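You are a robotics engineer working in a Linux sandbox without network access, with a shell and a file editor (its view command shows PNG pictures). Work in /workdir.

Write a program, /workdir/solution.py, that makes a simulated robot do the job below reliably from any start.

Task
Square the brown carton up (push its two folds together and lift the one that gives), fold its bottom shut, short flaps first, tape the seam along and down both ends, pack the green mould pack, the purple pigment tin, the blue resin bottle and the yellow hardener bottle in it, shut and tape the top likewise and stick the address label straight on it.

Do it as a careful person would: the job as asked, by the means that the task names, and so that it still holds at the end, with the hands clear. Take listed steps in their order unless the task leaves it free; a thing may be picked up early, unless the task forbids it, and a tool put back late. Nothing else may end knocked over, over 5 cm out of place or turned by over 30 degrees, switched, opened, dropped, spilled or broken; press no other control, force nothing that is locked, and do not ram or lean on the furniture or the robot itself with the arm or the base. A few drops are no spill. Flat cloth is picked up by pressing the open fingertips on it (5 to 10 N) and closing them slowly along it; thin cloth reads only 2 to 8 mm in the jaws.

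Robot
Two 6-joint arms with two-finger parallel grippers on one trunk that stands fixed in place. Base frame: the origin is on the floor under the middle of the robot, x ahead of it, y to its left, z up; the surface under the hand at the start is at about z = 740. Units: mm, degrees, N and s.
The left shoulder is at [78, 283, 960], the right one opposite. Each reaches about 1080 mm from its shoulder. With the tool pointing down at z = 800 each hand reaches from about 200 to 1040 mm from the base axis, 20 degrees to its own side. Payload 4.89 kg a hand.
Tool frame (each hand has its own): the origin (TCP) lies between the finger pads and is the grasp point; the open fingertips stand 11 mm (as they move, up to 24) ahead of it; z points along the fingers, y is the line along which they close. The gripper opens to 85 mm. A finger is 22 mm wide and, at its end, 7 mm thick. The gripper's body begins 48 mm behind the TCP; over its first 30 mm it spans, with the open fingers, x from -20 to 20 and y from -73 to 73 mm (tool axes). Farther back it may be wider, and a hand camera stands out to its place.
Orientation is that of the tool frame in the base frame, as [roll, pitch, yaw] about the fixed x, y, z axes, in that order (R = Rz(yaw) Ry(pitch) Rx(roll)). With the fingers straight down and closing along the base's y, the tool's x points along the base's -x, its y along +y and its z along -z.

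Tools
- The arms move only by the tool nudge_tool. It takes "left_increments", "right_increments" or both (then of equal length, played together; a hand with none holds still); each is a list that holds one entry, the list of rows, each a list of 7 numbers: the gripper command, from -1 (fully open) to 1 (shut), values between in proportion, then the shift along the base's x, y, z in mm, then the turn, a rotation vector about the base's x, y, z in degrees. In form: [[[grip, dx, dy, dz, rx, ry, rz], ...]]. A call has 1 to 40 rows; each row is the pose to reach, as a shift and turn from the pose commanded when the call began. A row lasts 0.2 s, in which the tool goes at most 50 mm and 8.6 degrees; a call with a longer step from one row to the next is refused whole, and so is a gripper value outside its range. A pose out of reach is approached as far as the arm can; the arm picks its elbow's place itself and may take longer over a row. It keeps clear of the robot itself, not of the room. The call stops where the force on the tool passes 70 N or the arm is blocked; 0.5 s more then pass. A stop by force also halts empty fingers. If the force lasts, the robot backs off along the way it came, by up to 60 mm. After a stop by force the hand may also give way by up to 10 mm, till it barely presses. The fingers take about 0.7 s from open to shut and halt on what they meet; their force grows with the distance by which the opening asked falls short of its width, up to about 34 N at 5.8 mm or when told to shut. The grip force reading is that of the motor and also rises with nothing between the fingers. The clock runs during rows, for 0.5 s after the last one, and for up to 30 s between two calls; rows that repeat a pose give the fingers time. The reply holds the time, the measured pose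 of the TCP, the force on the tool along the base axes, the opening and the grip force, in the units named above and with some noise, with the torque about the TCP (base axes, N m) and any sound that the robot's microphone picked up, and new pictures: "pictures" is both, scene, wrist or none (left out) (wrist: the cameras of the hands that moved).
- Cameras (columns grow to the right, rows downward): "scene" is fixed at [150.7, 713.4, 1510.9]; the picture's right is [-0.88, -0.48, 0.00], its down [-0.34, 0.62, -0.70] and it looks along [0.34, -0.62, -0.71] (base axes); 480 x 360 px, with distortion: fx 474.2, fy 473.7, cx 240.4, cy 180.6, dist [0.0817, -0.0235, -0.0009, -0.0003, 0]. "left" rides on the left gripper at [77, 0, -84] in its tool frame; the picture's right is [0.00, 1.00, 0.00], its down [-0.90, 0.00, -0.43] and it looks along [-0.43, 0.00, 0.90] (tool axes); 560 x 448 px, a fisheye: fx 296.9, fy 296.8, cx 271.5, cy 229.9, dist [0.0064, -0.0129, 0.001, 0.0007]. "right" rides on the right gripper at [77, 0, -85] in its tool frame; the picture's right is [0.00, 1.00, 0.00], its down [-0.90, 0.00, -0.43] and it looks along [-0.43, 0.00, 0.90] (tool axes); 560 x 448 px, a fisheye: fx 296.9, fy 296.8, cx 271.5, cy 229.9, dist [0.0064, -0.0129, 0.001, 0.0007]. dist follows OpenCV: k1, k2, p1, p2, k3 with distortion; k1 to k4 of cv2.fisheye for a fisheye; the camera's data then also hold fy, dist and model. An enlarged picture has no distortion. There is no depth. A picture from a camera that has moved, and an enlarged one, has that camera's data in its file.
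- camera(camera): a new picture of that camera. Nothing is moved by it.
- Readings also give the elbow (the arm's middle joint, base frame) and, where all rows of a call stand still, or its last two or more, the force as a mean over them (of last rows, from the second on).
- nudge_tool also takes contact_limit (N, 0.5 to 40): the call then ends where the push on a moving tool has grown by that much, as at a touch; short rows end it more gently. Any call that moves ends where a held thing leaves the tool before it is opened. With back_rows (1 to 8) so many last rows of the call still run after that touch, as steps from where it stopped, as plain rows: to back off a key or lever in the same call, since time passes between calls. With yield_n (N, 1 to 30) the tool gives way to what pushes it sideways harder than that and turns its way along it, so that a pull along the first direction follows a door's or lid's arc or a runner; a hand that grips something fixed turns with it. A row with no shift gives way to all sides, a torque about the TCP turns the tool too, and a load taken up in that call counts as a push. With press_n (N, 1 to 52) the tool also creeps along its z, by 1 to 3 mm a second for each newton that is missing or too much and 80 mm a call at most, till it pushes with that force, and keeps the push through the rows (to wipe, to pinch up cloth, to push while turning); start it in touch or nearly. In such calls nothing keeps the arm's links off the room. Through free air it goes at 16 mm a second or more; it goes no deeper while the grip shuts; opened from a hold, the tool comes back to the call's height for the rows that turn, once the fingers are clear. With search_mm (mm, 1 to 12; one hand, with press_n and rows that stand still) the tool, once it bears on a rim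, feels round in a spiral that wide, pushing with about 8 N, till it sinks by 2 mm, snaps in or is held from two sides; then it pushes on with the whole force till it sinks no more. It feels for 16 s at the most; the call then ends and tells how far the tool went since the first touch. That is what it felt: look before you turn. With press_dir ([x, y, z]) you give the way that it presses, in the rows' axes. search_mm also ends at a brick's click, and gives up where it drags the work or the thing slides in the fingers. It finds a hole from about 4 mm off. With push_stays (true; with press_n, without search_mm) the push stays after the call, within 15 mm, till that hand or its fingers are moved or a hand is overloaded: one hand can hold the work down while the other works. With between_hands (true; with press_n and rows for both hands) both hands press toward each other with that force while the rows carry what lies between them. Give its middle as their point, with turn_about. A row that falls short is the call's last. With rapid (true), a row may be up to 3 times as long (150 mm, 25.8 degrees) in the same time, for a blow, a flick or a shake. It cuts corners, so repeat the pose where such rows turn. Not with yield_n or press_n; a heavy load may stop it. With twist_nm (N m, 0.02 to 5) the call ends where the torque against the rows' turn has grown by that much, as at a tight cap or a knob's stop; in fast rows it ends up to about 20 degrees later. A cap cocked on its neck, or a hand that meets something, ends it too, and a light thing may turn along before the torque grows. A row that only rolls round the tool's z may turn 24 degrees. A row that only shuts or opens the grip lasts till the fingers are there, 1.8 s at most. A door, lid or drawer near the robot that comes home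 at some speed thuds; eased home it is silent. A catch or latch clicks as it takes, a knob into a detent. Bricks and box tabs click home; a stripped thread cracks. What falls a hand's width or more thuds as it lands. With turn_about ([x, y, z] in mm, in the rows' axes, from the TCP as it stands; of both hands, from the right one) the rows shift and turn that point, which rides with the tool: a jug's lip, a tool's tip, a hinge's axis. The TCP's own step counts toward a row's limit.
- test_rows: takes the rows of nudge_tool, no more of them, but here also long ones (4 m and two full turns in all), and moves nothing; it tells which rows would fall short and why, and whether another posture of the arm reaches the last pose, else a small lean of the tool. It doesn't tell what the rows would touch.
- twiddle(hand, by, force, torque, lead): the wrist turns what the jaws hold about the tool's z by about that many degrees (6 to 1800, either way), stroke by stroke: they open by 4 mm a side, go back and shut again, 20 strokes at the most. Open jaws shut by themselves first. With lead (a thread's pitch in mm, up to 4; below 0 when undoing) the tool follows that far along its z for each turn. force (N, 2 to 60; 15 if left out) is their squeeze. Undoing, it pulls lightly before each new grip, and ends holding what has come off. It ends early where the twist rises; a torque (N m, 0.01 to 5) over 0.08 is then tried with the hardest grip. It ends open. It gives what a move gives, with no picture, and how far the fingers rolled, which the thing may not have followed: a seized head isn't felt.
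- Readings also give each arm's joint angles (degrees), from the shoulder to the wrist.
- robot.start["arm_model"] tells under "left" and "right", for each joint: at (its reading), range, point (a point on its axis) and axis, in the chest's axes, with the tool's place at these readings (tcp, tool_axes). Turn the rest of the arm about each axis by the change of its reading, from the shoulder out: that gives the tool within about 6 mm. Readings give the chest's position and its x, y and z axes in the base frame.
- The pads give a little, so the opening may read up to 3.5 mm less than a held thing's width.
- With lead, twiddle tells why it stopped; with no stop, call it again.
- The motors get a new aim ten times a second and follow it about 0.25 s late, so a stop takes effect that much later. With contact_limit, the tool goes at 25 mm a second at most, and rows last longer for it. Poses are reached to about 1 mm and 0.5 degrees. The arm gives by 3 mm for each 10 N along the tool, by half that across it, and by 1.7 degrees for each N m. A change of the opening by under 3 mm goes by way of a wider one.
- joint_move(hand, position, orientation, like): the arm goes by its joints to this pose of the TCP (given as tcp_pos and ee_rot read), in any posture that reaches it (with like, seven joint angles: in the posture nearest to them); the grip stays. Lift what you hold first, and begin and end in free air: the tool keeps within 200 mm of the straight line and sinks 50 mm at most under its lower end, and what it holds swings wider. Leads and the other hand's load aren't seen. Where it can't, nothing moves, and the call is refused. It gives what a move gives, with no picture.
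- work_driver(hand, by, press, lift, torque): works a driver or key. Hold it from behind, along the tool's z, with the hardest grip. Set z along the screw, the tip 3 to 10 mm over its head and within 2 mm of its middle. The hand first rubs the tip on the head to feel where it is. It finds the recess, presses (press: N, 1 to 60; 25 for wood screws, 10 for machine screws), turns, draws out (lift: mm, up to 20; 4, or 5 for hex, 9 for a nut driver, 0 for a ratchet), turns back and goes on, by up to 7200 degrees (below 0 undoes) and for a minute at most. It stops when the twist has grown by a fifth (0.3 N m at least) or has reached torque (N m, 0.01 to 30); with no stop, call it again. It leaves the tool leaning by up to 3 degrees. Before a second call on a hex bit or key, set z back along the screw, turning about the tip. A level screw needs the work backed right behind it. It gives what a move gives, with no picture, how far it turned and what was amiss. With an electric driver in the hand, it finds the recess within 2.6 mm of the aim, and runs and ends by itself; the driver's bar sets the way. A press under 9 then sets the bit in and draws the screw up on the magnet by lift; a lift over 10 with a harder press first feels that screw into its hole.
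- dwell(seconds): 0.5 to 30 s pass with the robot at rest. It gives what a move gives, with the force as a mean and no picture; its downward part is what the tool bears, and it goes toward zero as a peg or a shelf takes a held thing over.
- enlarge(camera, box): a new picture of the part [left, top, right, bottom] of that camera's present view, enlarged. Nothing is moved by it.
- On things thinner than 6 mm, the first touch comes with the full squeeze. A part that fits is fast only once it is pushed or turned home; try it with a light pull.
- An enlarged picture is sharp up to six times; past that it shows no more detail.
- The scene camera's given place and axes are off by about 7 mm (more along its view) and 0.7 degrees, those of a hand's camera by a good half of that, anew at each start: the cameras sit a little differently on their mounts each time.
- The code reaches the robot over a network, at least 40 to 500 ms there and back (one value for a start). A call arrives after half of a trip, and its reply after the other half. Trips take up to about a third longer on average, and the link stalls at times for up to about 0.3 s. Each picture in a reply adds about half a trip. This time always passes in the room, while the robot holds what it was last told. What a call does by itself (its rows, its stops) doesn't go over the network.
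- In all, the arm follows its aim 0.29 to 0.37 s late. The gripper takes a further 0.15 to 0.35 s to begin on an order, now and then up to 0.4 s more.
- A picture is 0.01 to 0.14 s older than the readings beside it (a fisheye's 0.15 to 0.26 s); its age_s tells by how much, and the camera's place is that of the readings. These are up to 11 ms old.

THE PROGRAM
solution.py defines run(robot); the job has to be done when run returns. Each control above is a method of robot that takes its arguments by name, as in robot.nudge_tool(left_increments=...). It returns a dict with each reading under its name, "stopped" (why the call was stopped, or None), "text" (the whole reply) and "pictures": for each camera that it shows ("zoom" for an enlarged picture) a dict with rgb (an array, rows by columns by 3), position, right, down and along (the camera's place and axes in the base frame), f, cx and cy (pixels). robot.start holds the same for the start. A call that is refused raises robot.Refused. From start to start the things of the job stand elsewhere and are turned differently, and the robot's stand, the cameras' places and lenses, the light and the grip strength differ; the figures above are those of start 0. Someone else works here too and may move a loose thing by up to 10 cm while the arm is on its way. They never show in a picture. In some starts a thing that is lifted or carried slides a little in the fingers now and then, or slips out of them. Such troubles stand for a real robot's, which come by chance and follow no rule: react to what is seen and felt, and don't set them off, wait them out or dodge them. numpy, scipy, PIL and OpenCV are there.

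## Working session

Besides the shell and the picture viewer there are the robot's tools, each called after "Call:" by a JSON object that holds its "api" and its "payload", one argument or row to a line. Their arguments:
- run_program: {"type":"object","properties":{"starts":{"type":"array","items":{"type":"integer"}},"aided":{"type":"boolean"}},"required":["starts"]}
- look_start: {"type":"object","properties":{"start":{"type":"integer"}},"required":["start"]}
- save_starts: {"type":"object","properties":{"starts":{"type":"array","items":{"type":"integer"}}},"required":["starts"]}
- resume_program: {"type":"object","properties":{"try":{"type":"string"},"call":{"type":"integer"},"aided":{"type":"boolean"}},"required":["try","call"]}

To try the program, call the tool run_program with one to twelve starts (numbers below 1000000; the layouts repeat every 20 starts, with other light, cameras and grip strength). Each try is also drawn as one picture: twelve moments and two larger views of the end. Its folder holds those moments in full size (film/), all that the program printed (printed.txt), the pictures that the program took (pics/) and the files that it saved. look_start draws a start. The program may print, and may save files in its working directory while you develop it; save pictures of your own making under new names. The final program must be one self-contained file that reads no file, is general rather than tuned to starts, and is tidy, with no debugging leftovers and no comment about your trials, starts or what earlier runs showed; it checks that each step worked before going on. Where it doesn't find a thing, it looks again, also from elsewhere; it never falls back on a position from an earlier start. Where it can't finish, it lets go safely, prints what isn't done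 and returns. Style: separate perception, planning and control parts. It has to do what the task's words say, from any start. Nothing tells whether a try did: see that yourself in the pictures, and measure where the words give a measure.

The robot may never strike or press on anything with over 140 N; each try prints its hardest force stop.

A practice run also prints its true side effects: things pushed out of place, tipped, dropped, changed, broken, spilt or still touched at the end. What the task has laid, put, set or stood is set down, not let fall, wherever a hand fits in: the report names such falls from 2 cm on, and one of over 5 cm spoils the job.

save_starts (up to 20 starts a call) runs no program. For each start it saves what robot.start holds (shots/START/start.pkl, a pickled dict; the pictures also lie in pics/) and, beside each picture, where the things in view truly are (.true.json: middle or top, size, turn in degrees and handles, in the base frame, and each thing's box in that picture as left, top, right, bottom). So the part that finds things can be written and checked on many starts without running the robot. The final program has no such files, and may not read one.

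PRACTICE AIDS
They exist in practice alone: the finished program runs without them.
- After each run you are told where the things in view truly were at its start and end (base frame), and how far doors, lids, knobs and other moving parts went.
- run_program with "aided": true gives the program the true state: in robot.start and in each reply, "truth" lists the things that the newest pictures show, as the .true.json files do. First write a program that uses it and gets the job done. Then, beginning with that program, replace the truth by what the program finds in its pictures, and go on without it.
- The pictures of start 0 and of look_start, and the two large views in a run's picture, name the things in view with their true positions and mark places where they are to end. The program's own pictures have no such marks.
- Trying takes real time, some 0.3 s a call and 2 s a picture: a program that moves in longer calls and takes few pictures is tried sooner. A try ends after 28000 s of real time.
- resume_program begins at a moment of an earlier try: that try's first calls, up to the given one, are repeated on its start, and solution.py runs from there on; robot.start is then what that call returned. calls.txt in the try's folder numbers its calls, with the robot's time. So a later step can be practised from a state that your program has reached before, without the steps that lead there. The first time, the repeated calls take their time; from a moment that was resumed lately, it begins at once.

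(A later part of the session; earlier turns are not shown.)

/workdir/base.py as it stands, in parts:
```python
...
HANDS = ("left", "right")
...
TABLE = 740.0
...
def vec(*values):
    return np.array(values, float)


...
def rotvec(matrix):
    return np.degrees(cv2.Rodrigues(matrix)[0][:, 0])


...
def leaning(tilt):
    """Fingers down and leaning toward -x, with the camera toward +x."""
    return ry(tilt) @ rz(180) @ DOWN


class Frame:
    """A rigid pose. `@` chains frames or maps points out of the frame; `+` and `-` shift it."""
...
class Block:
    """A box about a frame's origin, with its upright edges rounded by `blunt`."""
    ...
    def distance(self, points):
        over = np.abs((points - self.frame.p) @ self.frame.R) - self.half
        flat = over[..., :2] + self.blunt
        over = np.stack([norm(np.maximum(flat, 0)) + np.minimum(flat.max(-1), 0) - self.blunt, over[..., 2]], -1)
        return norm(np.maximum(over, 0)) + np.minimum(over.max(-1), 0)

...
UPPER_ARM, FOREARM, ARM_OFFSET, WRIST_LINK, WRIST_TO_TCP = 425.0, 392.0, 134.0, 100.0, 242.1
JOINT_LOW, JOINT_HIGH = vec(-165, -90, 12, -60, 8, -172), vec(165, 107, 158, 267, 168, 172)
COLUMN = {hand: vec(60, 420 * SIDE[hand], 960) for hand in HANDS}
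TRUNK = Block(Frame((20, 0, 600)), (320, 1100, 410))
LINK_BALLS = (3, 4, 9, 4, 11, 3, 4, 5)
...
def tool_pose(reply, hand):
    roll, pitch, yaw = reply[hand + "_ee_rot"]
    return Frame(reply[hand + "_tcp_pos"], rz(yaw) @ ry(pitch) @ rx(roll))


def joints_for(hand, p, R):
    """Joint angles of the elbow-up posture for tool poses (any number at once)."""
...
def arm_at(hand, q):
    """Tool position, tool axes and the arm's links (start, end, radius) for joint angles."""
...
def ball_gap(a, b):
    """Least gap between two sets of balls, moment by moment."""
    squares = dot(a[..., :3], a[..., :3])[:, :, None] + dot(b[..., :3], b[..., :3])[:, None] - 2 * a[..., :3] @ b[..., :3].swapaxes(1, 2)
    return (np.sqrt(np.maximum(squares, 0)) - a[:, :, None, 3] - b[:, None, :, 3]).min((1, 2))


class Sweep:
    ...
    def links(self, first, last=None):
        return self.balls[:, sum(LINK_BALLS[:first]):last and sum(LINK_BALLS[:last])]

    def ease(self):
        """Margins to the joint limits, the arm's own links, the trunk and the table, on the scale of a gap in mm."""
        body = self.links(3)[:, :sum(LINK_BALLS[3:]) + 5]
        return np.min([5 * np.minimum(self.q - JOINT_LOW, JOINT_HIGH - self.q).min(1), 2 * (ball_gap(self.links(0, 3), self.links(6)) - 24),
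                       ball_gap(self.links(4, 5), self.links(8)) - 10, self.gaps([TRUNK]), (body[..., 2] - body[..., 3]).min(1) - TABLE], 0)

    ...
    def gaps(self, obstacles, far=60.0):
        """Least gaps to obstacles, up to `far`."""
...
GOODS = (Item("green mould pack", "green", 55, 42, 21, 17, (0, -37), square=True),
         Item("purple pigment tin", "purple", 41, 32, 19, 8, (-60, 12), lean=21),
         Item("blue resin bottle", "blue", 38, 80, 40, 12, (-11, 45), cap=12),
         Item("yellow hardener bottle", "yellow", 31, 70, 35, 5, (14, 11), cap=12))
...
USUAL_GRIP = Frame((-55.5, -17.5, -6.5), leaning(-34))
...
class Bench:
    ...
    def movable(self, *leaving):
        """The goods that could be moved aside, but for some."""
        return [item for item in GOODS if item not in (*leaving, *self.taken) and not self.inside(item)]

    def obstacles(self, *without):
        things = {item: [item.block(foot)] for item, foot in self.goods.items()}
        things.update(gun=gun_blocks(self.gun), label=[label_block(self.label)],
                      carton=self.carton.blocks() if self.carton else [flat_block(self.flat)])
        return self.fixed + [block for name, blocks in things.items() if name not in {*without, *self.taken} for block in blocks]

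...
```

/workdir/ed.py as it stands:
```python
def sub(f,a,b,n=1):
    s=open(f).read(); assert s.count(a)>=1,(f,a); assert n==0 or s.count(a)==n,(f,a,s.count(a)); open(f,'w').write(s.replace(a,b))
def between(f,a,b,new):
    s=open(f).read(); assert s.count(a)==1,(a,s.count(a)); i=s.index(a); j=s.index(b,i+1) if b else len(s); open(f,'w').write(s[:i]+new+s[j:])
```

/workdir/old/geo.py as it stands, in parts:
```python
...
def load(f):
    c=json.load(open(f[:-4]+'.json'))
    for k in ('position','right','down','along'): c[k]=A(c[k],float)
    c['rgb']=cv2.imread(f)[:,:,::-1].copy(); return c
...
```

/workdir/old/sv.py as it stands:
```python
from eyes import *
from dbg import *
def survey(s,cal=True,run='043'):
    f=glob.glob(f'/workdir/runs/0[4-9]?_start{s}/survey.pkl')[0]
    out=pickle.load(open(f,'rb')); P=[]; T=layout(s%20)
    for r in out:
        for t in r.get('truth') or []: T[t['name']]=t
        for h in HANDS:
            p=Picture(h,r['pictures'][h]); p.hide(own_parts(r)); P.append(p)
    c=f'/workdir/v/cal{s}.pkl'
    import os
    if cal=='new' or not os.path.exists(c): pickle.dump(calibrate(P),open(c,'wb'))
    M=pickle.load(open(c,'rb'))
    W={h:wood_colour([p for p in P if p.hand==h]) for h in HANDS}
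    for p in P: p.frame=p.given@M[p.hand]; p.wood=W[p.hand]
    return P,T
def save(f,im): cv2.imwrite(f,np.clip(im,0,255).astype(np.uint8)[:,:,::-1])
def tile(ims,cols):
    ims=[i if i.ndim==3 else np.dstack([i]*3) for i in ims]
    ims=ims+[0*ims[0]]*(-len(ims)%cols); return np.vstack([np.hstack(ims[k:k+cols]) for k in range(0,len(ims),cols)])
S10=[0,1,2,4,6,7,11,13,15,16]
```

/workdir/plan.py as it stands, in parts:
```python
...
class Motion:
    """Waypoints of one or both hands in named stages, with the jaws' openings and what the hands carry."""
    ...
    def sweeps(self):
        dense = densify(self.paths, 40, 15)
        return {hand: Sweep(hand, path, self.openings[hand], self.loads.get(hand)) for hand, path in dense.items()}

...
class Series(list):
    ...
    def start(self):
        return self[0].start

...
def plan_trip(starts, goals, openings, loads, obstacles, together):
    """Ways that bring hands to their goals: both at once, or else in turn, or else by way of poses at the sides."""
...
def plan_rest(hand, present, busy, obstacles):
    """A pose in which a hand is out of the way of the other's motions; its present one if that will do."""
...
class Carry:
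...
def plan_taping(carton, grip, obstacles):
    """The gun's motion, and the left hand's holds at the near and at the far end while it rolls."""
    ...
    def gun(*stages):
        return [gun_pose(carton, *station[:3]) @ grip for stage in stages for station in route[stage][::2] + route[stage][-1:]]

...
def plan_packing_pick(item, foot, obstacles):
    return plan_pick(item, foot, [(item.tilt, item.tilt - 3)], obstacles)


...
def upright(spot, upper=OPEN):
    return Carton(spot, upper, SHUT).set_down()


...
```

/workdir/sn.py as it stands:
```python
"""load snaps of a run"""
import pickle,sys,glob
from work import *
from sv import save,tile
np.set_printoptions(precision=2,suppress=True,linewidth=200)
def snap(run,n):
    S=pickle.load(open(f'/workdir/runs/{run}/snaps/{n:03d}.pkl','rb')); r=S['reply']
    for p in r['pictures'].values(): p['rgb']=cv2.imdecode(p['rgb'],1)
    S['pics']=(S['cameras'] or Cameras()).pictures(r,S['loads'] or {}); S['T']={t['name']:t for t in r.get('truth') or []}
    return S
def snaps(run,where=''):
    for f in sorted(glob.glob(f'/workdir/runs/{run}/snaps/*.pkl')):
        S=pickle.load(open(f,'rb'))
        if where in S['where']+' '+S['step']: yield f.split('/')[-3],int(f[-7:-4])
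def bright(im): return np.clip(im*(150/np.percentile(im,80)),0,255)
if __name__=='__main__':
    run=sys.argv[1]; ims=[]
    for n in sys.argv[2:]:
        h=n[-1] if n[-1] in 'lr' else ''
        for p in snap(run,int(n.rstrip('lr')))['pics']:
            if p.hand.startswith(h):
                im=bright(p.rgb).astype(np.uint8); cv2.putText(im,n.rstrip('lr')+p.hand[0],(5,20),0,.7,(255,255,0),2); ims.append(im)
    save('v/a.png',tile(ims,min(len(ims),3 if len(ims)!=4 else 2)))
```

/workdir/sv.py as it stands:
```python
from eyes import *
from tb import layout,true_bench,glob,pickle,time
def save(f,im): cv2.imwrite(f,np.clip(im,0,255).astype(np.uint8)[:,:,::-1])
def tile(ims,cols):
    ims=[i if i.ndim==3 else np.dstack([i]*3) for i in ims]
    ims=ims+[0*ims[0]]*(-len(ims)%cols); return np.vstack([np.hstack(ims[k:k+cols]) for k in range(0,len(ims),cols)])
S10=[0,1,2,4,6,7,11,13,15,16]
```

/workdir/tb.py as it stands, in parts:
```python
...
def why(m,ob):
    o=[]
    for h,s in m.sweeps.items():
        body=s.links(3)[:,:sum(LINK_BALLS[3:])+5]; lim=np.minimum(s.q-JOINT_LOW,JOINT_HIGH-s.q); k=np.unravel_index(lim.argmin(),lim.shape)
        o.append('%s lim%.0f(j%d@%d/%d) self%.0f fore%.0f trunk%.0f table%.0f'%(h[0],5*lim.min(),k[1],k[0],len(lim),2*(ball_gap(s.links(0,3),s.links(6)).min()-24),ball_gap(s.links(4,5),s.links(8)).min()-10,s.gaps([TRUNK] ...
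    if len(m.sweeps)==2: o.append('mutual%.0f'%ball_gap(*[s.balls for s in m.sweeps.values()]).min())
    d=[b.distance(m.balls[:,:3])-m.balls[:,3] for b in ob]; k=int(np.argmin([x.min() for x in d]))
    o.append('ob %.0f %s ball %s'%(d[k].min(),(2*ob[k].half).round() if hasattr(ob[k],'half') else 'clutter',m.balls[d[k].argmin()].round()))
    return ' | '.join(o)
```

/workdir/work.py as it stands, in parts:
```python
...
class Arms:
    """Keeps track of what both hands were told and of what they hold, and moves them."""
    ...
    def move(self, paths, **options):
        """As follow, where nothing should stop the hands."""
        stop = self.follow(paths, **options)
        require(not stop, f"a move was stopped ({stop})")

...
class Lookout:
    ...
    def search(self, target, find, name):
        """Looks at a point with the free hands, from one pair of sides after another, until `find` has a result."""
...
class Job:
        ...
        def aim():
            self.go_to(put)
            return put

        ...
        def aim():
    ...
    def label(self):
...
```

```bash
cd /workdir; python3 sn.py 048_start20 138; ls runs/048_start20/film
```

```text
00_0s.png
01_24s.png
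02_71s.png
03_88s.png
04_111s.png
05_137s.png
06_178s.png
07_214s.png
08_257s.png
09_307s.png
10_365s.png
11_418s.png
```

View /workdir/runs/048_start20/film/11_418s.png

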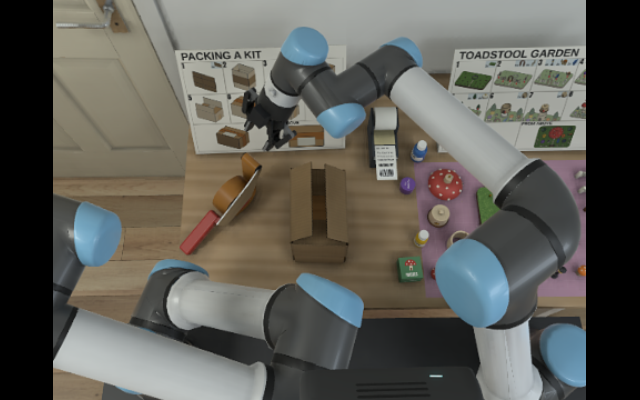

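```bash
cd /workdir && cp solution.py sol_dev.py && cat > solution.py <<'E'
import sys; sys.path.insert(0,'/workdir')
from work import *
import pickle
def run(robot):
    out=[]; hand='left'; P=tool_pose(robot.start,hand); q0=joints_for(hand,P.p,P.R)
    for swing,lean in [(s,-80) for s in (-20,-35,-50,-60,-70,-80,-90,-105,-120)]+[(s,80) for s in (45,55,65,75,85,95)]:
        for bend in (60,110):
            mid=vec(swing,0,80,80,90,0); end=vec(swing,lean,bend,lean+bend,90,0); end[3]=np.clip(end[3],20,200)
            qs=np.vstack([q0+(mid-q0)*np.linspace(0,1,9)[1:,None],mid+(end-mid)*np.linspace(0,1,33)[1:,None]])
            p,R,_=arm_at(hand,qs)
            rows=[[-1,*map(float,a-P.p),*map(float,rotvec(b@P.R.T))] for a,b in zip(p,R)]
            try: t=robot.test_rows(left_increments=[rows])['text']
            except robot.Refused as e: t='REFUSED '+str(e)
            out.append((swing,lean,bend,qs,t))
    pickle.dump(out,open('probe.pkl','wb'))
E
```

```text
(no output)
```

Call:
{"api": "run_program", "payload": {
  "starts": [0],
  "aided": true
}}

```text
start 0: the program ran to its end; ended at 3 s after 30 calls; force stops 0; side effects: none; picture: runs/049_start0/film.png
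truly, at the start (base frame, mm): brown carton middle [426.0, 125.0, 742.0], turned -96.0 degrees; green mould pack middle [290.0, -169.0, 761.0], turned -87.0 degrees; brown carton inside top [381.0, 129.0, 808.0], turned -96.0 degrees; purple pigment tin middle [265.0, -101.0, 756.0], turned 173.0 degrees; blue resin bottle middle [419.0, -162.0, 780.0], turned -58.0 degrees; yellow hardener bottle middle [590.0, -5.0, 775.0], turned -137.0 degrees; address label middle [568.0, -120.0, 815.0], turned -90.0 degrees; label feeder middle [648.0, -119.0, 808.0], turned -90.0 degrees; red cottage roof middle [532.0, -288.0, 771.0], turned -90.0 degrees; carton leaflet middle [737.0, 196.0, 873.0], turned -88.0 degrees; upper cottage storey middle [435.0, -258.0, 767.0], turned -110.0 degrees; red tape gun middle [464.0, 329.0, 769.0], turned -2.0 degrees; brown carton right top flap middle [490.0, -42.0, 744.0], turned to -0.0 degrees (shut 90.0, open 0.0); brown carton back top flap middle [497.0, -12.0, 750.0], turned to 0.0 degrees (shut 90.0, open 0.0); lower cottage storey middle [357.0, -303.0, 763.0], turned -75.0 degrees; door lever middle [922.0, 611.0, 1021.0], turned to -0.0 degrees (shut 0.0, open 40.0)
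truly, at the end (base frame, mm): brown carton middle [426.0, 125.0, 742.0], turned -96.0 degrees; green mould pack middle [290.0, -169.0, 761.0], turned -87.0 degrees; brown carton inside top [381.0, 129.0, 808.0], turned -96.0 degrees; purple pigment tin middle [265.0, -101.0, 756.0], turned 173.0 degrees; blue resin bottle middle [419.0, -162.0, 780.0], turned -58.0 degrees; yellow hardener bottle middle [590.0, -5.0, 775.0], turned -137.0 degrees; address label middle [568.0, -120.0, 815.0], turned -90.0 degrees; label feeder middle [648.0, -119.0, 808.0], turned -90.0 degrees; red cottage roof middle [532.0, -288.0, 771.0], turned -90.0 degrees; carton leaflet middle [737.0, 196.0, 873.0], turned -88.0 degrees; upper cottage storey middle [435.0, -258.0, 767.0], turned -110.0 degrees; red tape gun middle [464.0, 329.0, 769.0], turned -2.0 degrees; brown carton right top flap middle [490.0, -42.0, 744.0], turned to -0.0 degrees (shut 90.0, open 0.0); brown carton back top flap middle [497.0, -12.0, 750.0], turned to 0.0 degrees (shut 90.0, open 0.0); lower cottage storey middle [357.0, -303.0, 763.0], turned -75.0 degrees; door lever middle [922.0, 611.0, 1021.0], turned to -0.0 degrees (shut 0.0, open 40.0)
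truly, parts that move: brown carton right top flap turns from 90 (shut) to 0 (open) degrees: -0 at the start, -0 to -0 on the way, -0 at the end; brown carton back top flap turns from 90 (shut) to 0 (open) degrees: 0 at the start, 0 to 0 on the way, 0 at the end; door lever turns from 0 (shut) to 40 (open) degrees: -0 at the start, -0 to -0 on the way, -0 at the end
```

```bash
cd /workdir && cat > t2.py <<'E'
import pickle,sys
from work import *
np.set_printoptions(precision=0,suppress=True,linewidth=200)
for swing,lean,bend,qs,t in pickle.load(open('runs/049_start0/probe.pkl','rb')):
    m=re.search(r'rows? (\d+)',t); s=''
    if m and 'every row' not in t:
        q=qs[int(m[1])-1]; L=arm_at('left',q)[2]; s='q%s cap%s elbow%s'%(q,L[3][0],L[3][1])
    print(swing,lean,bend,s,t[:170].replace('\n',' '))
E
python3 t2.py
```

```text
-20 -80 60  every row is in reach
-20 -80 110  every row is in reach
-35 -80 60 q[-35. -68.  63.  29.  90.   0.] cap[-177.   74. 1123.] elbow[-258.  189. 1123.] left hand would fall short: row 35, 36, 37, 38, 39, 40 (row 35: the arm would meet the robot's body; short by 13.0 mm and 1.0 degrees; another posture of the arm reaches 
-35 -80 110  every row is in reach
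-50 -80 60 q[-50. -55.  66.  39.  90.   0.] cap[ -50.   58. 1204.] elbow[-158.  149. 1204.] left hand would fall short: row 30, 31, 32, 33, 34, 35, 36, 37, 38, 39, 40 (row 30: the arm would meet the robot's body; short by 17.0 mm and 1.0 degrees; no clear postur
-50 -80 110  every row is in reach
-60 -80 60 q[-60. -68.  63.  29.  90.   0.] cap[  -8.    6. 1123.] elbow[-130.   76. 1123.] left hand would fall short: row 35, 36, 37, 38, 39, 40 (row 35: the arm would meet the robot's body; short by 27.0 mm and 1.0 degrees; no clear posture reaches the last p
-60 -80 110  every row is in reach
-70 -80 60 q[-70. -75.  61.  24.  90.   0.] cap[  59.  -16. 1070.] elbow[ -74.   32. 1070.] left hand would fall short: row 38, 39, 40 (row 38: the arm would meet the robot's body; short by 20.0 mm and 1.0 degrees; no clear posture reaches the last pose from her
-70 -80 110 q[-70. -55. 101.  46.  90.   0.] cap[  80.   42. 1204.] elbow[ -52.   90. 1204.] left hand would fall short: row 30, 31, 32, 33, 34, 35, 36, 37, 38, 39, 40 (row 30: the arm would meet the robot's body; short by 11.0 mm and 0.0 degrees; another posture
-80 -80 60  every row is in reach
-80 -80 110 q[-80. -78. 109.  32.  90.   0.] cap[ 134.  -14. 1052.] elbow[  -5.   10. 1052.] left hand would fall short: row 39, 40 (row 39: the arm would meet the robot's body; short by 9.0 mm and 0.0 degrees; another posture of the arm reaches the last pose)
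-90 -80 60  every row is in reach
-90 -80 110  every row is in reach
-105 -80 60  every row is in reach
-105 -80 110  every row is in reach
-120 -80 60  every row is in reach
-120 -80 110  every row is in reach
45 80 60 q[45. 25. 74. 99. 90.  0.] cap[  82.  188. 1345.] elbow[ 182.  288. 1345.] left hand would fall short: row 18, 19, 20, 21, 22, 23, 24, 25, 26, 27, 28, 29, 30, 31, 32, 33, 34, 35, 36, 37, 38, 39, 40 (row 18: the arm would meet the other arm; shor
45 80 110  every row is in reach
55 80 60  every row is in reach
55 80 110 q[ 55.  65. 104. 169.  90.   0.] cap[ 160.   20. 1140.] elbow[ 275.  100. 1140.] left hand would fall short: row 34, 35, 36, 37, 38, 39, 40 (row 34: the arm would meet the robot's body; short by 22.0 mm and 0.0 degrees; another posture of the arm reac
65 80 60 q[65. 18. 76. 93. 90.  0.] cap[ -20.  242. 1365.] elbow[ 108.  301. 1365.] left hand would fall short: row 15, 16, 17, 18, 19, 20, 21, 22, 23, 24, 25, 26, 27, 28, 29, 30, 31, 32, 33, 34, 35, 36, 37, 38, 39, 40 (row 15: the arm would meet the oth
65 80 110 q[ 65.  38.  94. 132.  90.   0.] cap[  35.  123. 1297.] elbow[ 163.  183. 1297.] left hand would fall short: row 23, 24, 25, 26, 27, 28, 29, 30, 31, 32, 33, 34, 35, 36, 37, 38, 39, 40 (row 23: the arm would meet the robot's body; short by 11.0 mm and 
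75 80 60 q[75.  8. 78. 86. 90.  0.] cap[ -69.  328. 1381.] elbow[  68.  365. 1381.] left hand would fall short: row 11, 12, 13, 14, 15, 16, 17, 18, 19, 20, 21, 22, 23, 24, 25, 26, 27, 28, 29, 30, 31, 32, 33, 34, 35, 36, 37, 38, 39, 40 (row 11: the arm wo
75 80 110 q[75.  5. 82. 87. 90.  0.] cap[ -73.  346. 1383.] elbow[  63.  382. 1383.] left hand would fall short: row 10, 11, 12, 13, 14, 15, 16, 17, 18, 19, 20, 21, 22, 23, 24, 25, 26, 27, 28, 29, 30, 31, 32, 33, 34, 35, 36, 37, 38, 39, 40 (row 10: the ar
85 80 60 q[85.  0. 80. 80. 90.  0.] cap[ -87.  407. 1385.] elbow[  53.  419. 1385.] left hand would fall short: row 8, 9, 10, 11, 12, 13, 14, 15, 16, 17, 18, 19, 20, 21, 22, 23, 24, 25, 26, 27, 28, 29, 30, 31, 32, 33, 34, 35, 36, 37, 38, 39, 40 (row 8: t
85 80 110 q[85.  0. 80. 80. 90.  0.] cap[ -87.  407. 1385.] elbow[  53.  419. 1385.] left hand would fall short: row 8, 9, 10, 11, 12, 13, 14, 15, 16, 17, 18, 19, 20, 21, 22, 23, 24, 25, 26, 27, 28, 29, 30, 31, 32, 33, 34, 35, 36, 37, 38, 39, 40 (row 8: t
95 80 60 q[82.  1. 81. 82. 90. -1.] cap[ -85.  391. 1385.] elbow[  54.  410. 1385.] left hand would fall short: row 7, 8, 9, 10, 11, 12, 13, 14, 15, 16, 17, 18, 19, 20, 21, 22, 23, 24, 25, 26, 27, 28, 29, 30, 31, 32, 33, 34, 35, 36, 37, 38, 39, 40 (row 7
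95 80 110 q[82.  1. 81. 82. 90. -1.] cap[ -85.  391. 1385.] elbow[  54.  410. 1385.] left hand would fall short: row 7, 8, 9, 10, 11, 12, 13, 14, 15, 16, 17, 18, 19, 20, 21, 22, 23, 24, 25, 26, 27, 28, 29, 30, 31, 32, 33, 34, 35, 36, 37, 38, 39, 40 (row 7
```

```bash
cd /workdir && cp sol_dev.py solution.py && cat > e1.py <<'E'
from ed import *
sub('base.py','''TRUNK = Block(Frame((20, 0, 600)), (320, 1100, 410))''','''TRUNK, HEAD = Block(Frame((20, 0, 600)), (320, 1100, 410)), Block(Frame((-40, 0, 1250)), (150, 150, 500))''')
sub('base.py','''        """Margins to the joint limits, the arm's own links, the trunk and the table, on the scale of a gap in mm."""
        body = self.links(3)[:, :sum(LINK_BALLS[3:]) + 5]
''','''        """Margins to the joint limits, the arm's own links, the robot's body and the table, on the scale of a gap in mm."""
        upper, body = self.links(2, 4), self.links(3)[:, :sum(LINK_BALLS[3:]) + 5]
''')
sub('base.py','''self.gaps([TRUNK]), (body[..., 2] - body[..., 3]).min(1) - TABLE], 0)''','''self.gaps([TRUNK]), (body[..., 2] - body[..., 3]).min(1) - TABLE,
                       (HEAD.distance(upper[..., :3]) - upper[..., 3]).min(1) + 8], 0)''')
sub('tb.py',"""    if len(m.sweeps)==2:""","""        u=s.links(2,4); o[-1]+=' head%.0f'%((HEAD.distance(u[...,:3])-u[...,3]).min()+8)
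    if len(m.sweeps)==2:""")
E
python3 e1.py; cat >> sn.py <<'E'
def state(run,k):
    St=pickle.load(open(f'/workdir/runs/{run}/state{k}.pkl','rb')); b=St['bench']; names={i.name:i for i in GOODS}
    b.goods={names[i.name]:f for i,f in b.goods.items()}; b.taken={names.get(str(t),t) for t in b.taken}; b.packed={names[i.name] for i in b.packed}
    return b,St['job']
E
cat > t2.py <<'E'
from sn import *
from tb import why
b,J=state('048_start24',12); print(b.carton.frame.p,b.carton.frame.yaw,b.carton.upper,J['top_spot'].p,J['top_spot'].yaw)
b.taken.add('gun')
for grip in (USUAL_GRIP,Frame((-55.2,-18,-5.6),leaning(-34.6))):
  for c in (b.carton,upright(J['top_spot'])):
    m=plan_taping(c,grip,b.obstacles('carton')); print([(round(x.margin),why(x,b.obstacles('carton'))) for x in m if x.margin<20])
print({i.name:f.p for i,f in b.goods.items()},b.gun.p,b.label.p)
b,J=state('048_start27',7); r=snap('048_start27',178)['reply']; aim={h:tool_pose(r,h) for h in HANDS}
m=plan_packing_pick(GOODS[0],b.goods[GOODS[0]],b.obstacles(GOODS[0])); print(m.margin,why(m,b.obstacles(GOODS[0])),m.start[m.hand].p,m.hand,m.sweeps[m.hand].q)
print({i.name:f.p for i,f in b.goods.items()},b.gun.p,b.label.p)
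print(plan_rest('left',aim['left'],m,b.obstacles()).p,joints_for('right',aim['right'].p,aim['right'].R))
E
python3 t2.py
```

```text
[463.42   6.38 792.75] -32.00095784792827 [102.  49. 101.  39.] [465.   5. 740.] -29.999999999999996
[(18, 'r lim127(j2@2/10) self317 fore9 trunk60 table155 head43 | ob 136 clutter ball [ -56. -345.  960.   52.]'), (-36, 'l lim305(j2@2/24) self490 fore119 trunk60 table161 head105 | r lim127(j2@10/24) self326 fore-1 trunk30 table85 head-18 | mutual19 | ob 126 [ 14. 424. 330.] ball [539.   5. 854.   6.]')]
[(20, 'l lim172(j2@2/16) self363 fore118 trunk60 table160 head116 | r lim147(j2@15/16) self341 fore143 trunk60 table196 head141 | mutual33 | ob 20 [ 14. 424. 330.] ball [ 647. -100.  866.   27.]'), (-31, 'l lim306(j2@2/24) self491 fore119 trunk60 table161 head106 | r lim119(j2@10/24) self310 fore4 trunk29 table84 head-16 | mutual19 | ob 124 [ 14. 424. 330.] ball [541.   6. 854.   6.]')]
[(16, 'r lim128(j2@2/10) self317 fore8 trunk60 table156 head44 | ob 136 clutter ball [ -56. -345.  960.   52.]'), (-34, 'l lim305(j2@2/24) self490 fore119 trunk60 table161 head105 | r lim128(j2@10/24) self326 fore-2 trunk31 table86 head-17 | mutual19 | ob 126 [ 14. 424. 330.] ball [539.   5. 854.   6.]')]
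[(20, 'l lim172(j2@2/16) self363 fore118 trunk60 table160 head116 | r lim148(j2@15/16) self341 fore142 trunk60 table197 head141 | mutual33 | ob 20 [ 14. 424. 330.] ball [ 647. -100.  866.   27.]'), (-29, 'l lim306(j2@2/24) self491 fore119 trunk60 table161 head106 | r lim119(j2@10/24) self310 fore3 trunk30 table85 head-15 | mutual19 | ob 124 [ 14. 424. 330.] ball [541.   6. 854.   6.]')]
{'green mould pack': array([444.34, -23.38, 745.75]), 'purple pigment tin': array([423.59,  44.14, 745.75]), 'blue resin bottle': array([475.09,  47.9 , 745.75]), 'yellow hardener bottle': array([479.91,   6.35, 745.75])} [445.68 232.52 769.  ] [ 614.09 -259.55  740.  ]
18.827064347289458 r lim14(j2@5/6) self39 fore61 trunk9 table77 head155 | ob 26 clutter ball [ 261. -287.  774.   12.] [ 250.07 -248.01  910.67] right [[ 25.25 -21.18 141.48 110.91 104.24 -56.08]
 [ 24.66 -18.28 144.83 117.31 104.33 -56.69]
 [ 24.06 -14.44 147.94 124.41 104.43 -57.3 ]
 [ 23.45  -9.5  150.77 132.34 104.52 -57.93]
 [ 22.45  -5.15 153.09 139.26 104.68 -58.94]
 [ 21.43   0.16 155.17 146.92 104.83 -59.98]]
{'green mould pack': array([ 246.56, -274.72,  740.  ]), 'purple pigment tin': array([ 238.75, -142.5 ,  740.  ]), 'blue resin bottle': array([ 664.5 , -387.75,  740.  ]), 'yellow hardener bottle': array([ 512.25, -245.5 ,  740.  ])} [381.97 245.93 769.  ] [ 613.98 -209.    740.  ]
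[ 539.3  112.1 1030.8] [ 20.78 -14.37 126.05 129.02  78.34 -32.65]
```

```bash
cd /workdir && cat > solution.py <<'E'
import sys; sys.path.insert(0,'/workdir')
from work import *
import pickle
def run(robot):
    arms=Arms(robot); arms.move({'right':[Frame((450,-480,1150),DOWN),Frame((330,-800,1150),DOWN)]})
    out=[]; hand='left'; P=arms.aim[hand]; q0=joints_for(hand,P.p,P.R)
    for swing in list(range(40,100,4))+list(range(-40,-100,-5)):
        for bend in ((75,95) if swing>0 else (95,120)):
            l0,l1=(12,62) if swing>0 else (-25,-75)
            mid=vec(swing,l0,bend,l0+bend,90,0); end=vec(swing,l1,bend-30*(swing>0),l1+bend-30*(swing>0),90,0)
            qs=np.vstack([q0+(mid-q0)*np.linspace(0,1,7)[1:,None],mid+(end-mid)*np.linspace(0,1,35)[1:,None]])
            p,R,_=arm_at(hand,qs)
            rows=[[-1,*map(float,a-P.p),*map(float,rotvec(b@P.R.T))] for a,b in zip(p,R)]
            try: t=robot.test_rows(left_increments=[rows])['text']
            except robot.Refused as e: t='REFUSED '+str(e)
            out.append((swing,l1,bend,qs,t))
    pickle.dump(out,open('probe.pkl','wb'))
E
```

```text
(no output)
```

Call:
{"api": "run_program", "payload": {
  "starts": [0],
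  "aided": true
}}

```text
start 0: the program ran to its end; ended at 10 s after 55 calls; force stops 0; side effects: none; picture: runs/050_start0/film.png
truly, at the start (base frame, mm): brown carton middle [426.0, 125.0, 742.0], turned -96.0 degrees; green mould pack middle [290.0, -169.0, 761.0], turned -87.0 degrees; brown carton inside top [381.0, 129.0, 808.0], turned -96.0 degrees; purple pigment tin middle [265.0, -101.0, 756.0], turned 173.0 degrees; blue resin bottle middle [419.0, -162.0, 780.0], turned -58.0 degrees; yellow hardener bottle middle [590.0, -5.0, 775.0], turned -137.0 degrees; address label middle [568.0, -120.0, 815.0], turned -90.0 degrees; label feeder middle [648.0, -119.0, 808.0], turned -90.0 degrees; red cottage roof middle [532.0, -288.0, 771.0], turned -90.0 degrees; carton leaflet middle [737.0, 196.0, 873.0], turned -88.0 degrees; upper cottage storey middle [435.0, -258.0, 767.0], turned -110.0 degrees; red tape gun middle [464.0, 329.0, 769.0], turned -2.0 degrees; brown carton right top flap middle [490.0, -42.0, 744.0], turned to -0.0 degrees (shut 90.0, open 0.0); brown carton back top flap middle [497.0, -12.0, 750.0], turned to 0.0 degrees (shut 90.0, open 0.0); lower cottage storey middle [357.0, -303.0, 763.0], turned -75.0 degrees; door lever middle [922.0, 611.0, 1021.0], turned to -0.0 degrees (shut 0.0, open 40.0)
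truly, at the end (base frame, mm): brown carton middle [426.0, 125.0, 742.0], turned -96.0 degrees; green mould pack middle [290.0, -169.0, 761.0], turned -87.0 degrees; brown carton inside top [381.0, 129.0, 808.0], turned -96.0 degrees; purple pigment tin middle [265.0, -101.0, 756.0], turned 173.0 degrees; blue resin bottle middle [419.0, -162.0, 780.0], turned -58.0 degrees; yellow hardener bottle middle [590.0, -5.0, 775.0], turned -137.0 degrees; address label middle [568.0, -120.0, 815.0], turned -90.0 degrees; carton leaflet middle [737.0, 196.0, 873.0], turned -88.0 degrees; red tape gun middle [464.0, 329.0, 769.0], turned -2.0 degrees; door lever middle [922.0, 611.0, 1021.0], turned to -0.0 degrees (shut 0.0, open 40.0); brown carton left top flap middle [508.0, 147.0, 748.0], turned to 0.0 degrees (shut 90.0, open 0.0); rose arch middle [455.0, -666.0, 768.0], turned -82.0 degrees; picket fence middle [502.0, -743.0, 755.0], turned -84.0 degrees; brown carton front top flap middle [509.0, 117.0, 742.0], turned to 0.0 degrees (shut 90.0, open 0.0); brown carton left wall middle [429.0, 155.0, 748.0], turned to 2.0 degrees (shut 90.0, open 0.0)
truly, parts that move: brown carton right top flap turns from 90 (shut) to 0 (open) degrees: -0 at the start, -0 to -0 on the way, -0 at the end; brown carton back top flap turns from 90 (shut) to 0 (open) degrees: 0 at the start, 0 to 0 on the way, 0 at the end; door lever turns from 0 (shut) to 40 (open) degrees: -0 at the start, -0 to -0 on the way, -0 at the end; brown carton left top flap turns from 90 (shut) to 0 (open) degrees: 0 at the start, 0 to 0 on the way, 0 at the end; brown carton front top flap turns from 90 (shut) to 0 (open) degrees: 0 at the start, 0 to 0 on the way, 0 at the end; brown carton left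 wall turns from 90 (shut) to 0 (open) degrees: 2 at the start, 2 to 2 on the way, 2 at the end
```

```bash
cd /workdir && cp sol_dev.py solution.py; cat > t2.py <<'E'
import pickle,sys
from work import *
np.set_printoptions(precision=0,suppress=True,linewidth=200)
for swing,lean,bend,qs,t in pickle.load(open('runs/050_start0/probe.pkl','rb')):
    m=re.search(r'\(row (\d+): (.{0,36}).*?short by ([\d.]+)',t); s=''
    if m:
        q=qs[int(m[1])-1]; L=arm_at('left',q)[2]; s='%s q%s cap%s elbow%s %s %s'%(m[1],q[:3],L[3][0],L[3][1],m[2][18:],m[3])
    print(swing,bend,s or t[:50].replace('\n',' '))
E
python3 t2.py
```

```text
40 75 every row is in reach
40 95 every row is in reach
44 75 every row is in reach
44 95 every row is in reach
48 75 every row is in reach
48 95 every row is in reach
52 75 every row is in reach
52 95 every row is in reach
56 75 every row is in reach
56 95 every row is in reach
60 75 16 q[60. 27. 66.] cap[  27.  181. 1340.] elbow[ 149.  251. 1340.]  the other arm;  6.0
60 95 every row is in reach
64 75 11 q[64. 19. 71.] cap[ -11.  229. 1361.] elbow[ 115.  290. 1361.]  the other arm;  5.0
64 95 19 q[64. 31. 84.] cap[  23.  158. 1324.] elbow[ 150.  220. 1324.]  the other arm;  6.0
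68 75 11 q[68. 19. 71.] cap[ -24.  234. 1361.] elbow[ 106.  287. 1361.]  the other arm;  13.0
68 95 16 q[68. 27. 86.] cap[  -6.  187. 1340.] elbow[ 125.  240. 1340.]  the other arm;  8.0
72 75 11 q[72. 19. 71.] cap[ -37.  240. 1361.] elbow[  97.  284. 1361.]  the other arm;  8.0
72 95 17 q[72. 28. 85.] cap[ -19.  183. 1335.] elbow[ 115.  227. 1335.]  the other arm;  10.0
76 75 12 q[76. 21. 70.] cap[ -47.  238. 1357.] elbow[  90.  272. 1357.]  the other arm;  3.0
76 95 20 q[76. 33. 83.] cap[ -28.  162. 1318.] elbow[ 109.  196. 1318.]  the other arm;  4.0
80 75 15 q[80. 25. 67.] cap[ -54.  216. 1344.] elbow[  85.  240. 1344.]  the other arm;  14.0
80 95 21 q[80. 34. 82.] cap[ -44.  160. 1312.] elbow[  94.  184. 1312.]  the other arm;  6.0
84 75 18 q[84. 30. 64.] cap[ -65.  195. 1329.] elbow[  75.  210. 1329.]  the other arm;  7.0
84 95 6 q[84. 12. 95.] cap[ -78.  317. 1376.] elbow[  62.  331. 1376.]  the robot's body; 8.0
88 75 6 q[88. 12. 75.] cap[ -85.  327. 1376.] elbow[  56.  331. 1376.]  the robot's body; 40.0
88 95 6 q[88. 12. 95.] cap[ -85.  327. 1376.] elbow[  56.  331. 1376.]  the robot's body; 52.0
92 75 6 q[92. 12. 75.] cap[ -91.  337. 1376.] elbow[  50.  332. 1376.]  the robot's body; 82.0
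92 95 6 q[92. 12. 95.] cap[ -91.  337. 1376.] elbow[  50.  332. 1376.]  the robot's body; 90.0
96 75 6 q[96. 12. 75.] cap[ -96.  348. 1376.] elbow[  44.  333. 1376.]  the robot's body; 122.0
96 95 6 q[96. 12. 95.] cap[ -96.  348. 1376.] elbow[  44.  333. 1376.]  the robot's body; 130.0
-40 95 every row is in reach
-40 120 every row is in reach
-45 95 every row is in reach
-45 120 every row is in reach
-50 95 every row is in reach
-50 120 every row is in reach
-55 95 every row is in reach
-55 120 every row is in reach
-60 95 every row is in reach
-60 120 28 q[-60. -57. 120.] cap[   9.   36. 1189.] elbow[-113.  107. 1189.]  the robot's body; 8.0
-65 95 26 q[-65. -54.  95.] cap[  48.   44. 1207.] elbow[ -80.  104. 1207.]  the robot's body; 11.0
-65 120 26 q[-65. -54. 120.] cap[  48.   44. 1207.] elbow[ -80.  104. 1207.]  the robot's body; 12.0
-70 95 27 q[-70. -56.  95.] cap[  79.   39. 1198.] elbow[ -54.   87. 1198.]  the robot's body; 7.0
-70 120 26 q[-70. -54. 120.] cap[  81.   45. 1207.] elbow[ -52.   93. 1207.]  the robot's body; 9.0
-75 95 29 q[-75. -59.  95.] cap[ 109.   30. 1180.] elbow[ -27.   67. 1180.]  the robot's body; 4.0
-75 120 29 q[-75. -59. 120.] cap[ 109.   30. 1180.] elbow[ -27.   67. 1180.]  the robot's body; 12.0
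-80 95 every row is in reach
-80 120 38 q[-80. -72. 120.] cap[ 136.   -4. 1091.] elbow[  -3.   21. 1091.]  the robot's body; 10.0
-85 95 every row is in reach
-85 120 every row is in reach
-90 95 every row is in reach
-90 120 every row is in reach
-95 95 every row is in reach
-95 120 every row is in reach
```

```bash
cd /workdir && cat > e1.py <<'E'
from ed import *
sub('base.py','''TRUNK, HEAD = Block(Frame((20, 0, 600)), (320, 1100, 410)), Block(Frame((-40, 0, 1250)), (150, 150, 500))''','''TRUNK = Block(Frame((20, 0, 600)), (320, 1100, 410))''')
sub('base.py','''the robot's body and the table, on the scale of a gap in mm."""
        upper, body = self.links(2, 4), self.links(3)[:, :sum(LINK_BALLS[3:]) + 5]
''','''the trunk and the table, on the scale of a gap in mm."""
        body = self.links(3)[:, :sum(LINK_BALLS[3:]) + 5]
''')
sub('base.py','''(body[..., 2] - body[..., 3]).min(1) - TABLE,
                       (HEAD.distance(upper[..., :3]) - upper[..., 3]).min(1) + 8], 0)''','''(body[..., 2] - body[..., 3]).min(1) - TABLE], 0)''')
sub('base.py','ball_gap(self.links(4, 5), self.links(8)) - 10,','ball_gap(self.links(4, 5), self.links(8)) / 2 - 1,')
sub('base.py','vec(-165, -90, 12, -60, 8, -172), vec(165, 107,','vec(-165, -50, 12, -60, 8, -172), vec(80, 107,')
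sub('tb.py',"""        u=s.links(2,4); o[-1]+=' head%.0f'%((HEAD.distance(u[...,:3])-u[...,3]).min()+8)
""","")
E
python3 e1.py; cat > t2.py <<'E'
from sn import *
from tb import why
import plan
b,J=state('048_start27',7); r=snap('048_start27',178)['reply']; aim={h:tool_pose(r,h) for h in HANDS}
for ob in (b.obstacles(GOODS[0]),b.obstacles(GOODS[0],*b.movable())):
    m=plan_packing_pick(GOODS[0],b.goods[GOODS[0]],ob); print(m.margin,m.hand,m.sweeps[m.hand].q[0])
    st=Motion({h:85 for h in HANDS},w={h:[aim[h]] for h in HANDS}); print(why(st,b.obstacles()),st.ease)
    goals={h:m.start.get(h) or plan_rest(h,aim[h],m,b.obstacles()) for h in HANDS}
    st=Motion({h:85 for h in HANDS},w={h:[goals[h]] for h in HANDS}); print(why(st,b.obstacles()),st.ease)
    try: print(len(plan_trip(aim,{'right':goals['right']},{h:85 for h in HANDS},{},b.obstacles(),True)))
    except Failed as e: print(e)
E
python3 t2.py; sed -n '/^177 /,/^FAILED/p' runs/048_start27/log.txt | cut -c1-250
```

```text
22.265108108520508 left [  71.28   32.99   85.61  126.29  105.21 -117.24]
l lim283(j5@0/1) self490 fore143 trunk60 table321 | r lim160(j2@0/1) self341 fore116 trunk60 table320 | mutual209 | ob 134 [  4. 126.  65.] ball [ 574.   81. 1029.    6.] 120.0
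l lim44(j0@0/1) self500 fore96 trunk60 table205 | r lim208(j1@0/1) self468 fore112 trunk60 table398 | mutual32 | ob 106 clutter ball [ 220. -318.  908.    6.] -15.2742369740715
1
22.265108108520508 left [  71.28   32.99   85.61  126.29  105.21 -117.24]
l lim283(j5@0/1) self490 fore143 trunk60 table321 | r lim160(j2@0/1) self341 fore116 trunk60 table320 | mutual209 | ob 134 [  4. 126.  65.] ball [ 574.   81. 1029.    6.] 120.0
l lim44(j0@0/1) self500 fore96 trunk60 table205 | r lim208(j1@0/1) self468 fore112 trunk60 table398 | mutual32 | ob 106 clutter ball [ 220. -318.  908.    6.] -15.2742369740715
1
177 t481 take_looks.go_to.travel.<genexpr>:127 l[ 539  112 1031]e[ 0.1  0.3 -0.1] F[ 0.4 -0.1  0.8] o85.0 r[ 392  -98 1030]e[-0.4 -0.5 -0.4] F[-0.1 -0.3 -1. ] o84.8   
178 t482 search.take_looks.snap.settle:197 l[ 539  112 1031]e[ 0.1  0.5 -0. ] F[-0.1 -0.1 -0.1] o85.0 r[ 392  -98 1030]e[-0.3 -0.5 -0.4] F[ 0.   0.1 -0.1] o84.8   
   truth C[500.  68. 792.] y-32 t90 batofl=-56 bawa=93 frbofl=90 frtofl=-57 letofl=0 lewa=87 ritofl=0 riwa=87
   place_carton [466.3   9.8 792.8] yaw -31.8 score 0.52 upper [  0. -61.   0. -55.]
   place_carton [466.3  10.1 792.8] yaw -31.6 score 0.55 upper [  0. -59.   0. -57.]
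===== 7 pack the green mould pack after call 178
FAILED pack the green mould pack Failed('there is no free way for the hands') Traceback (most recent call last):
```

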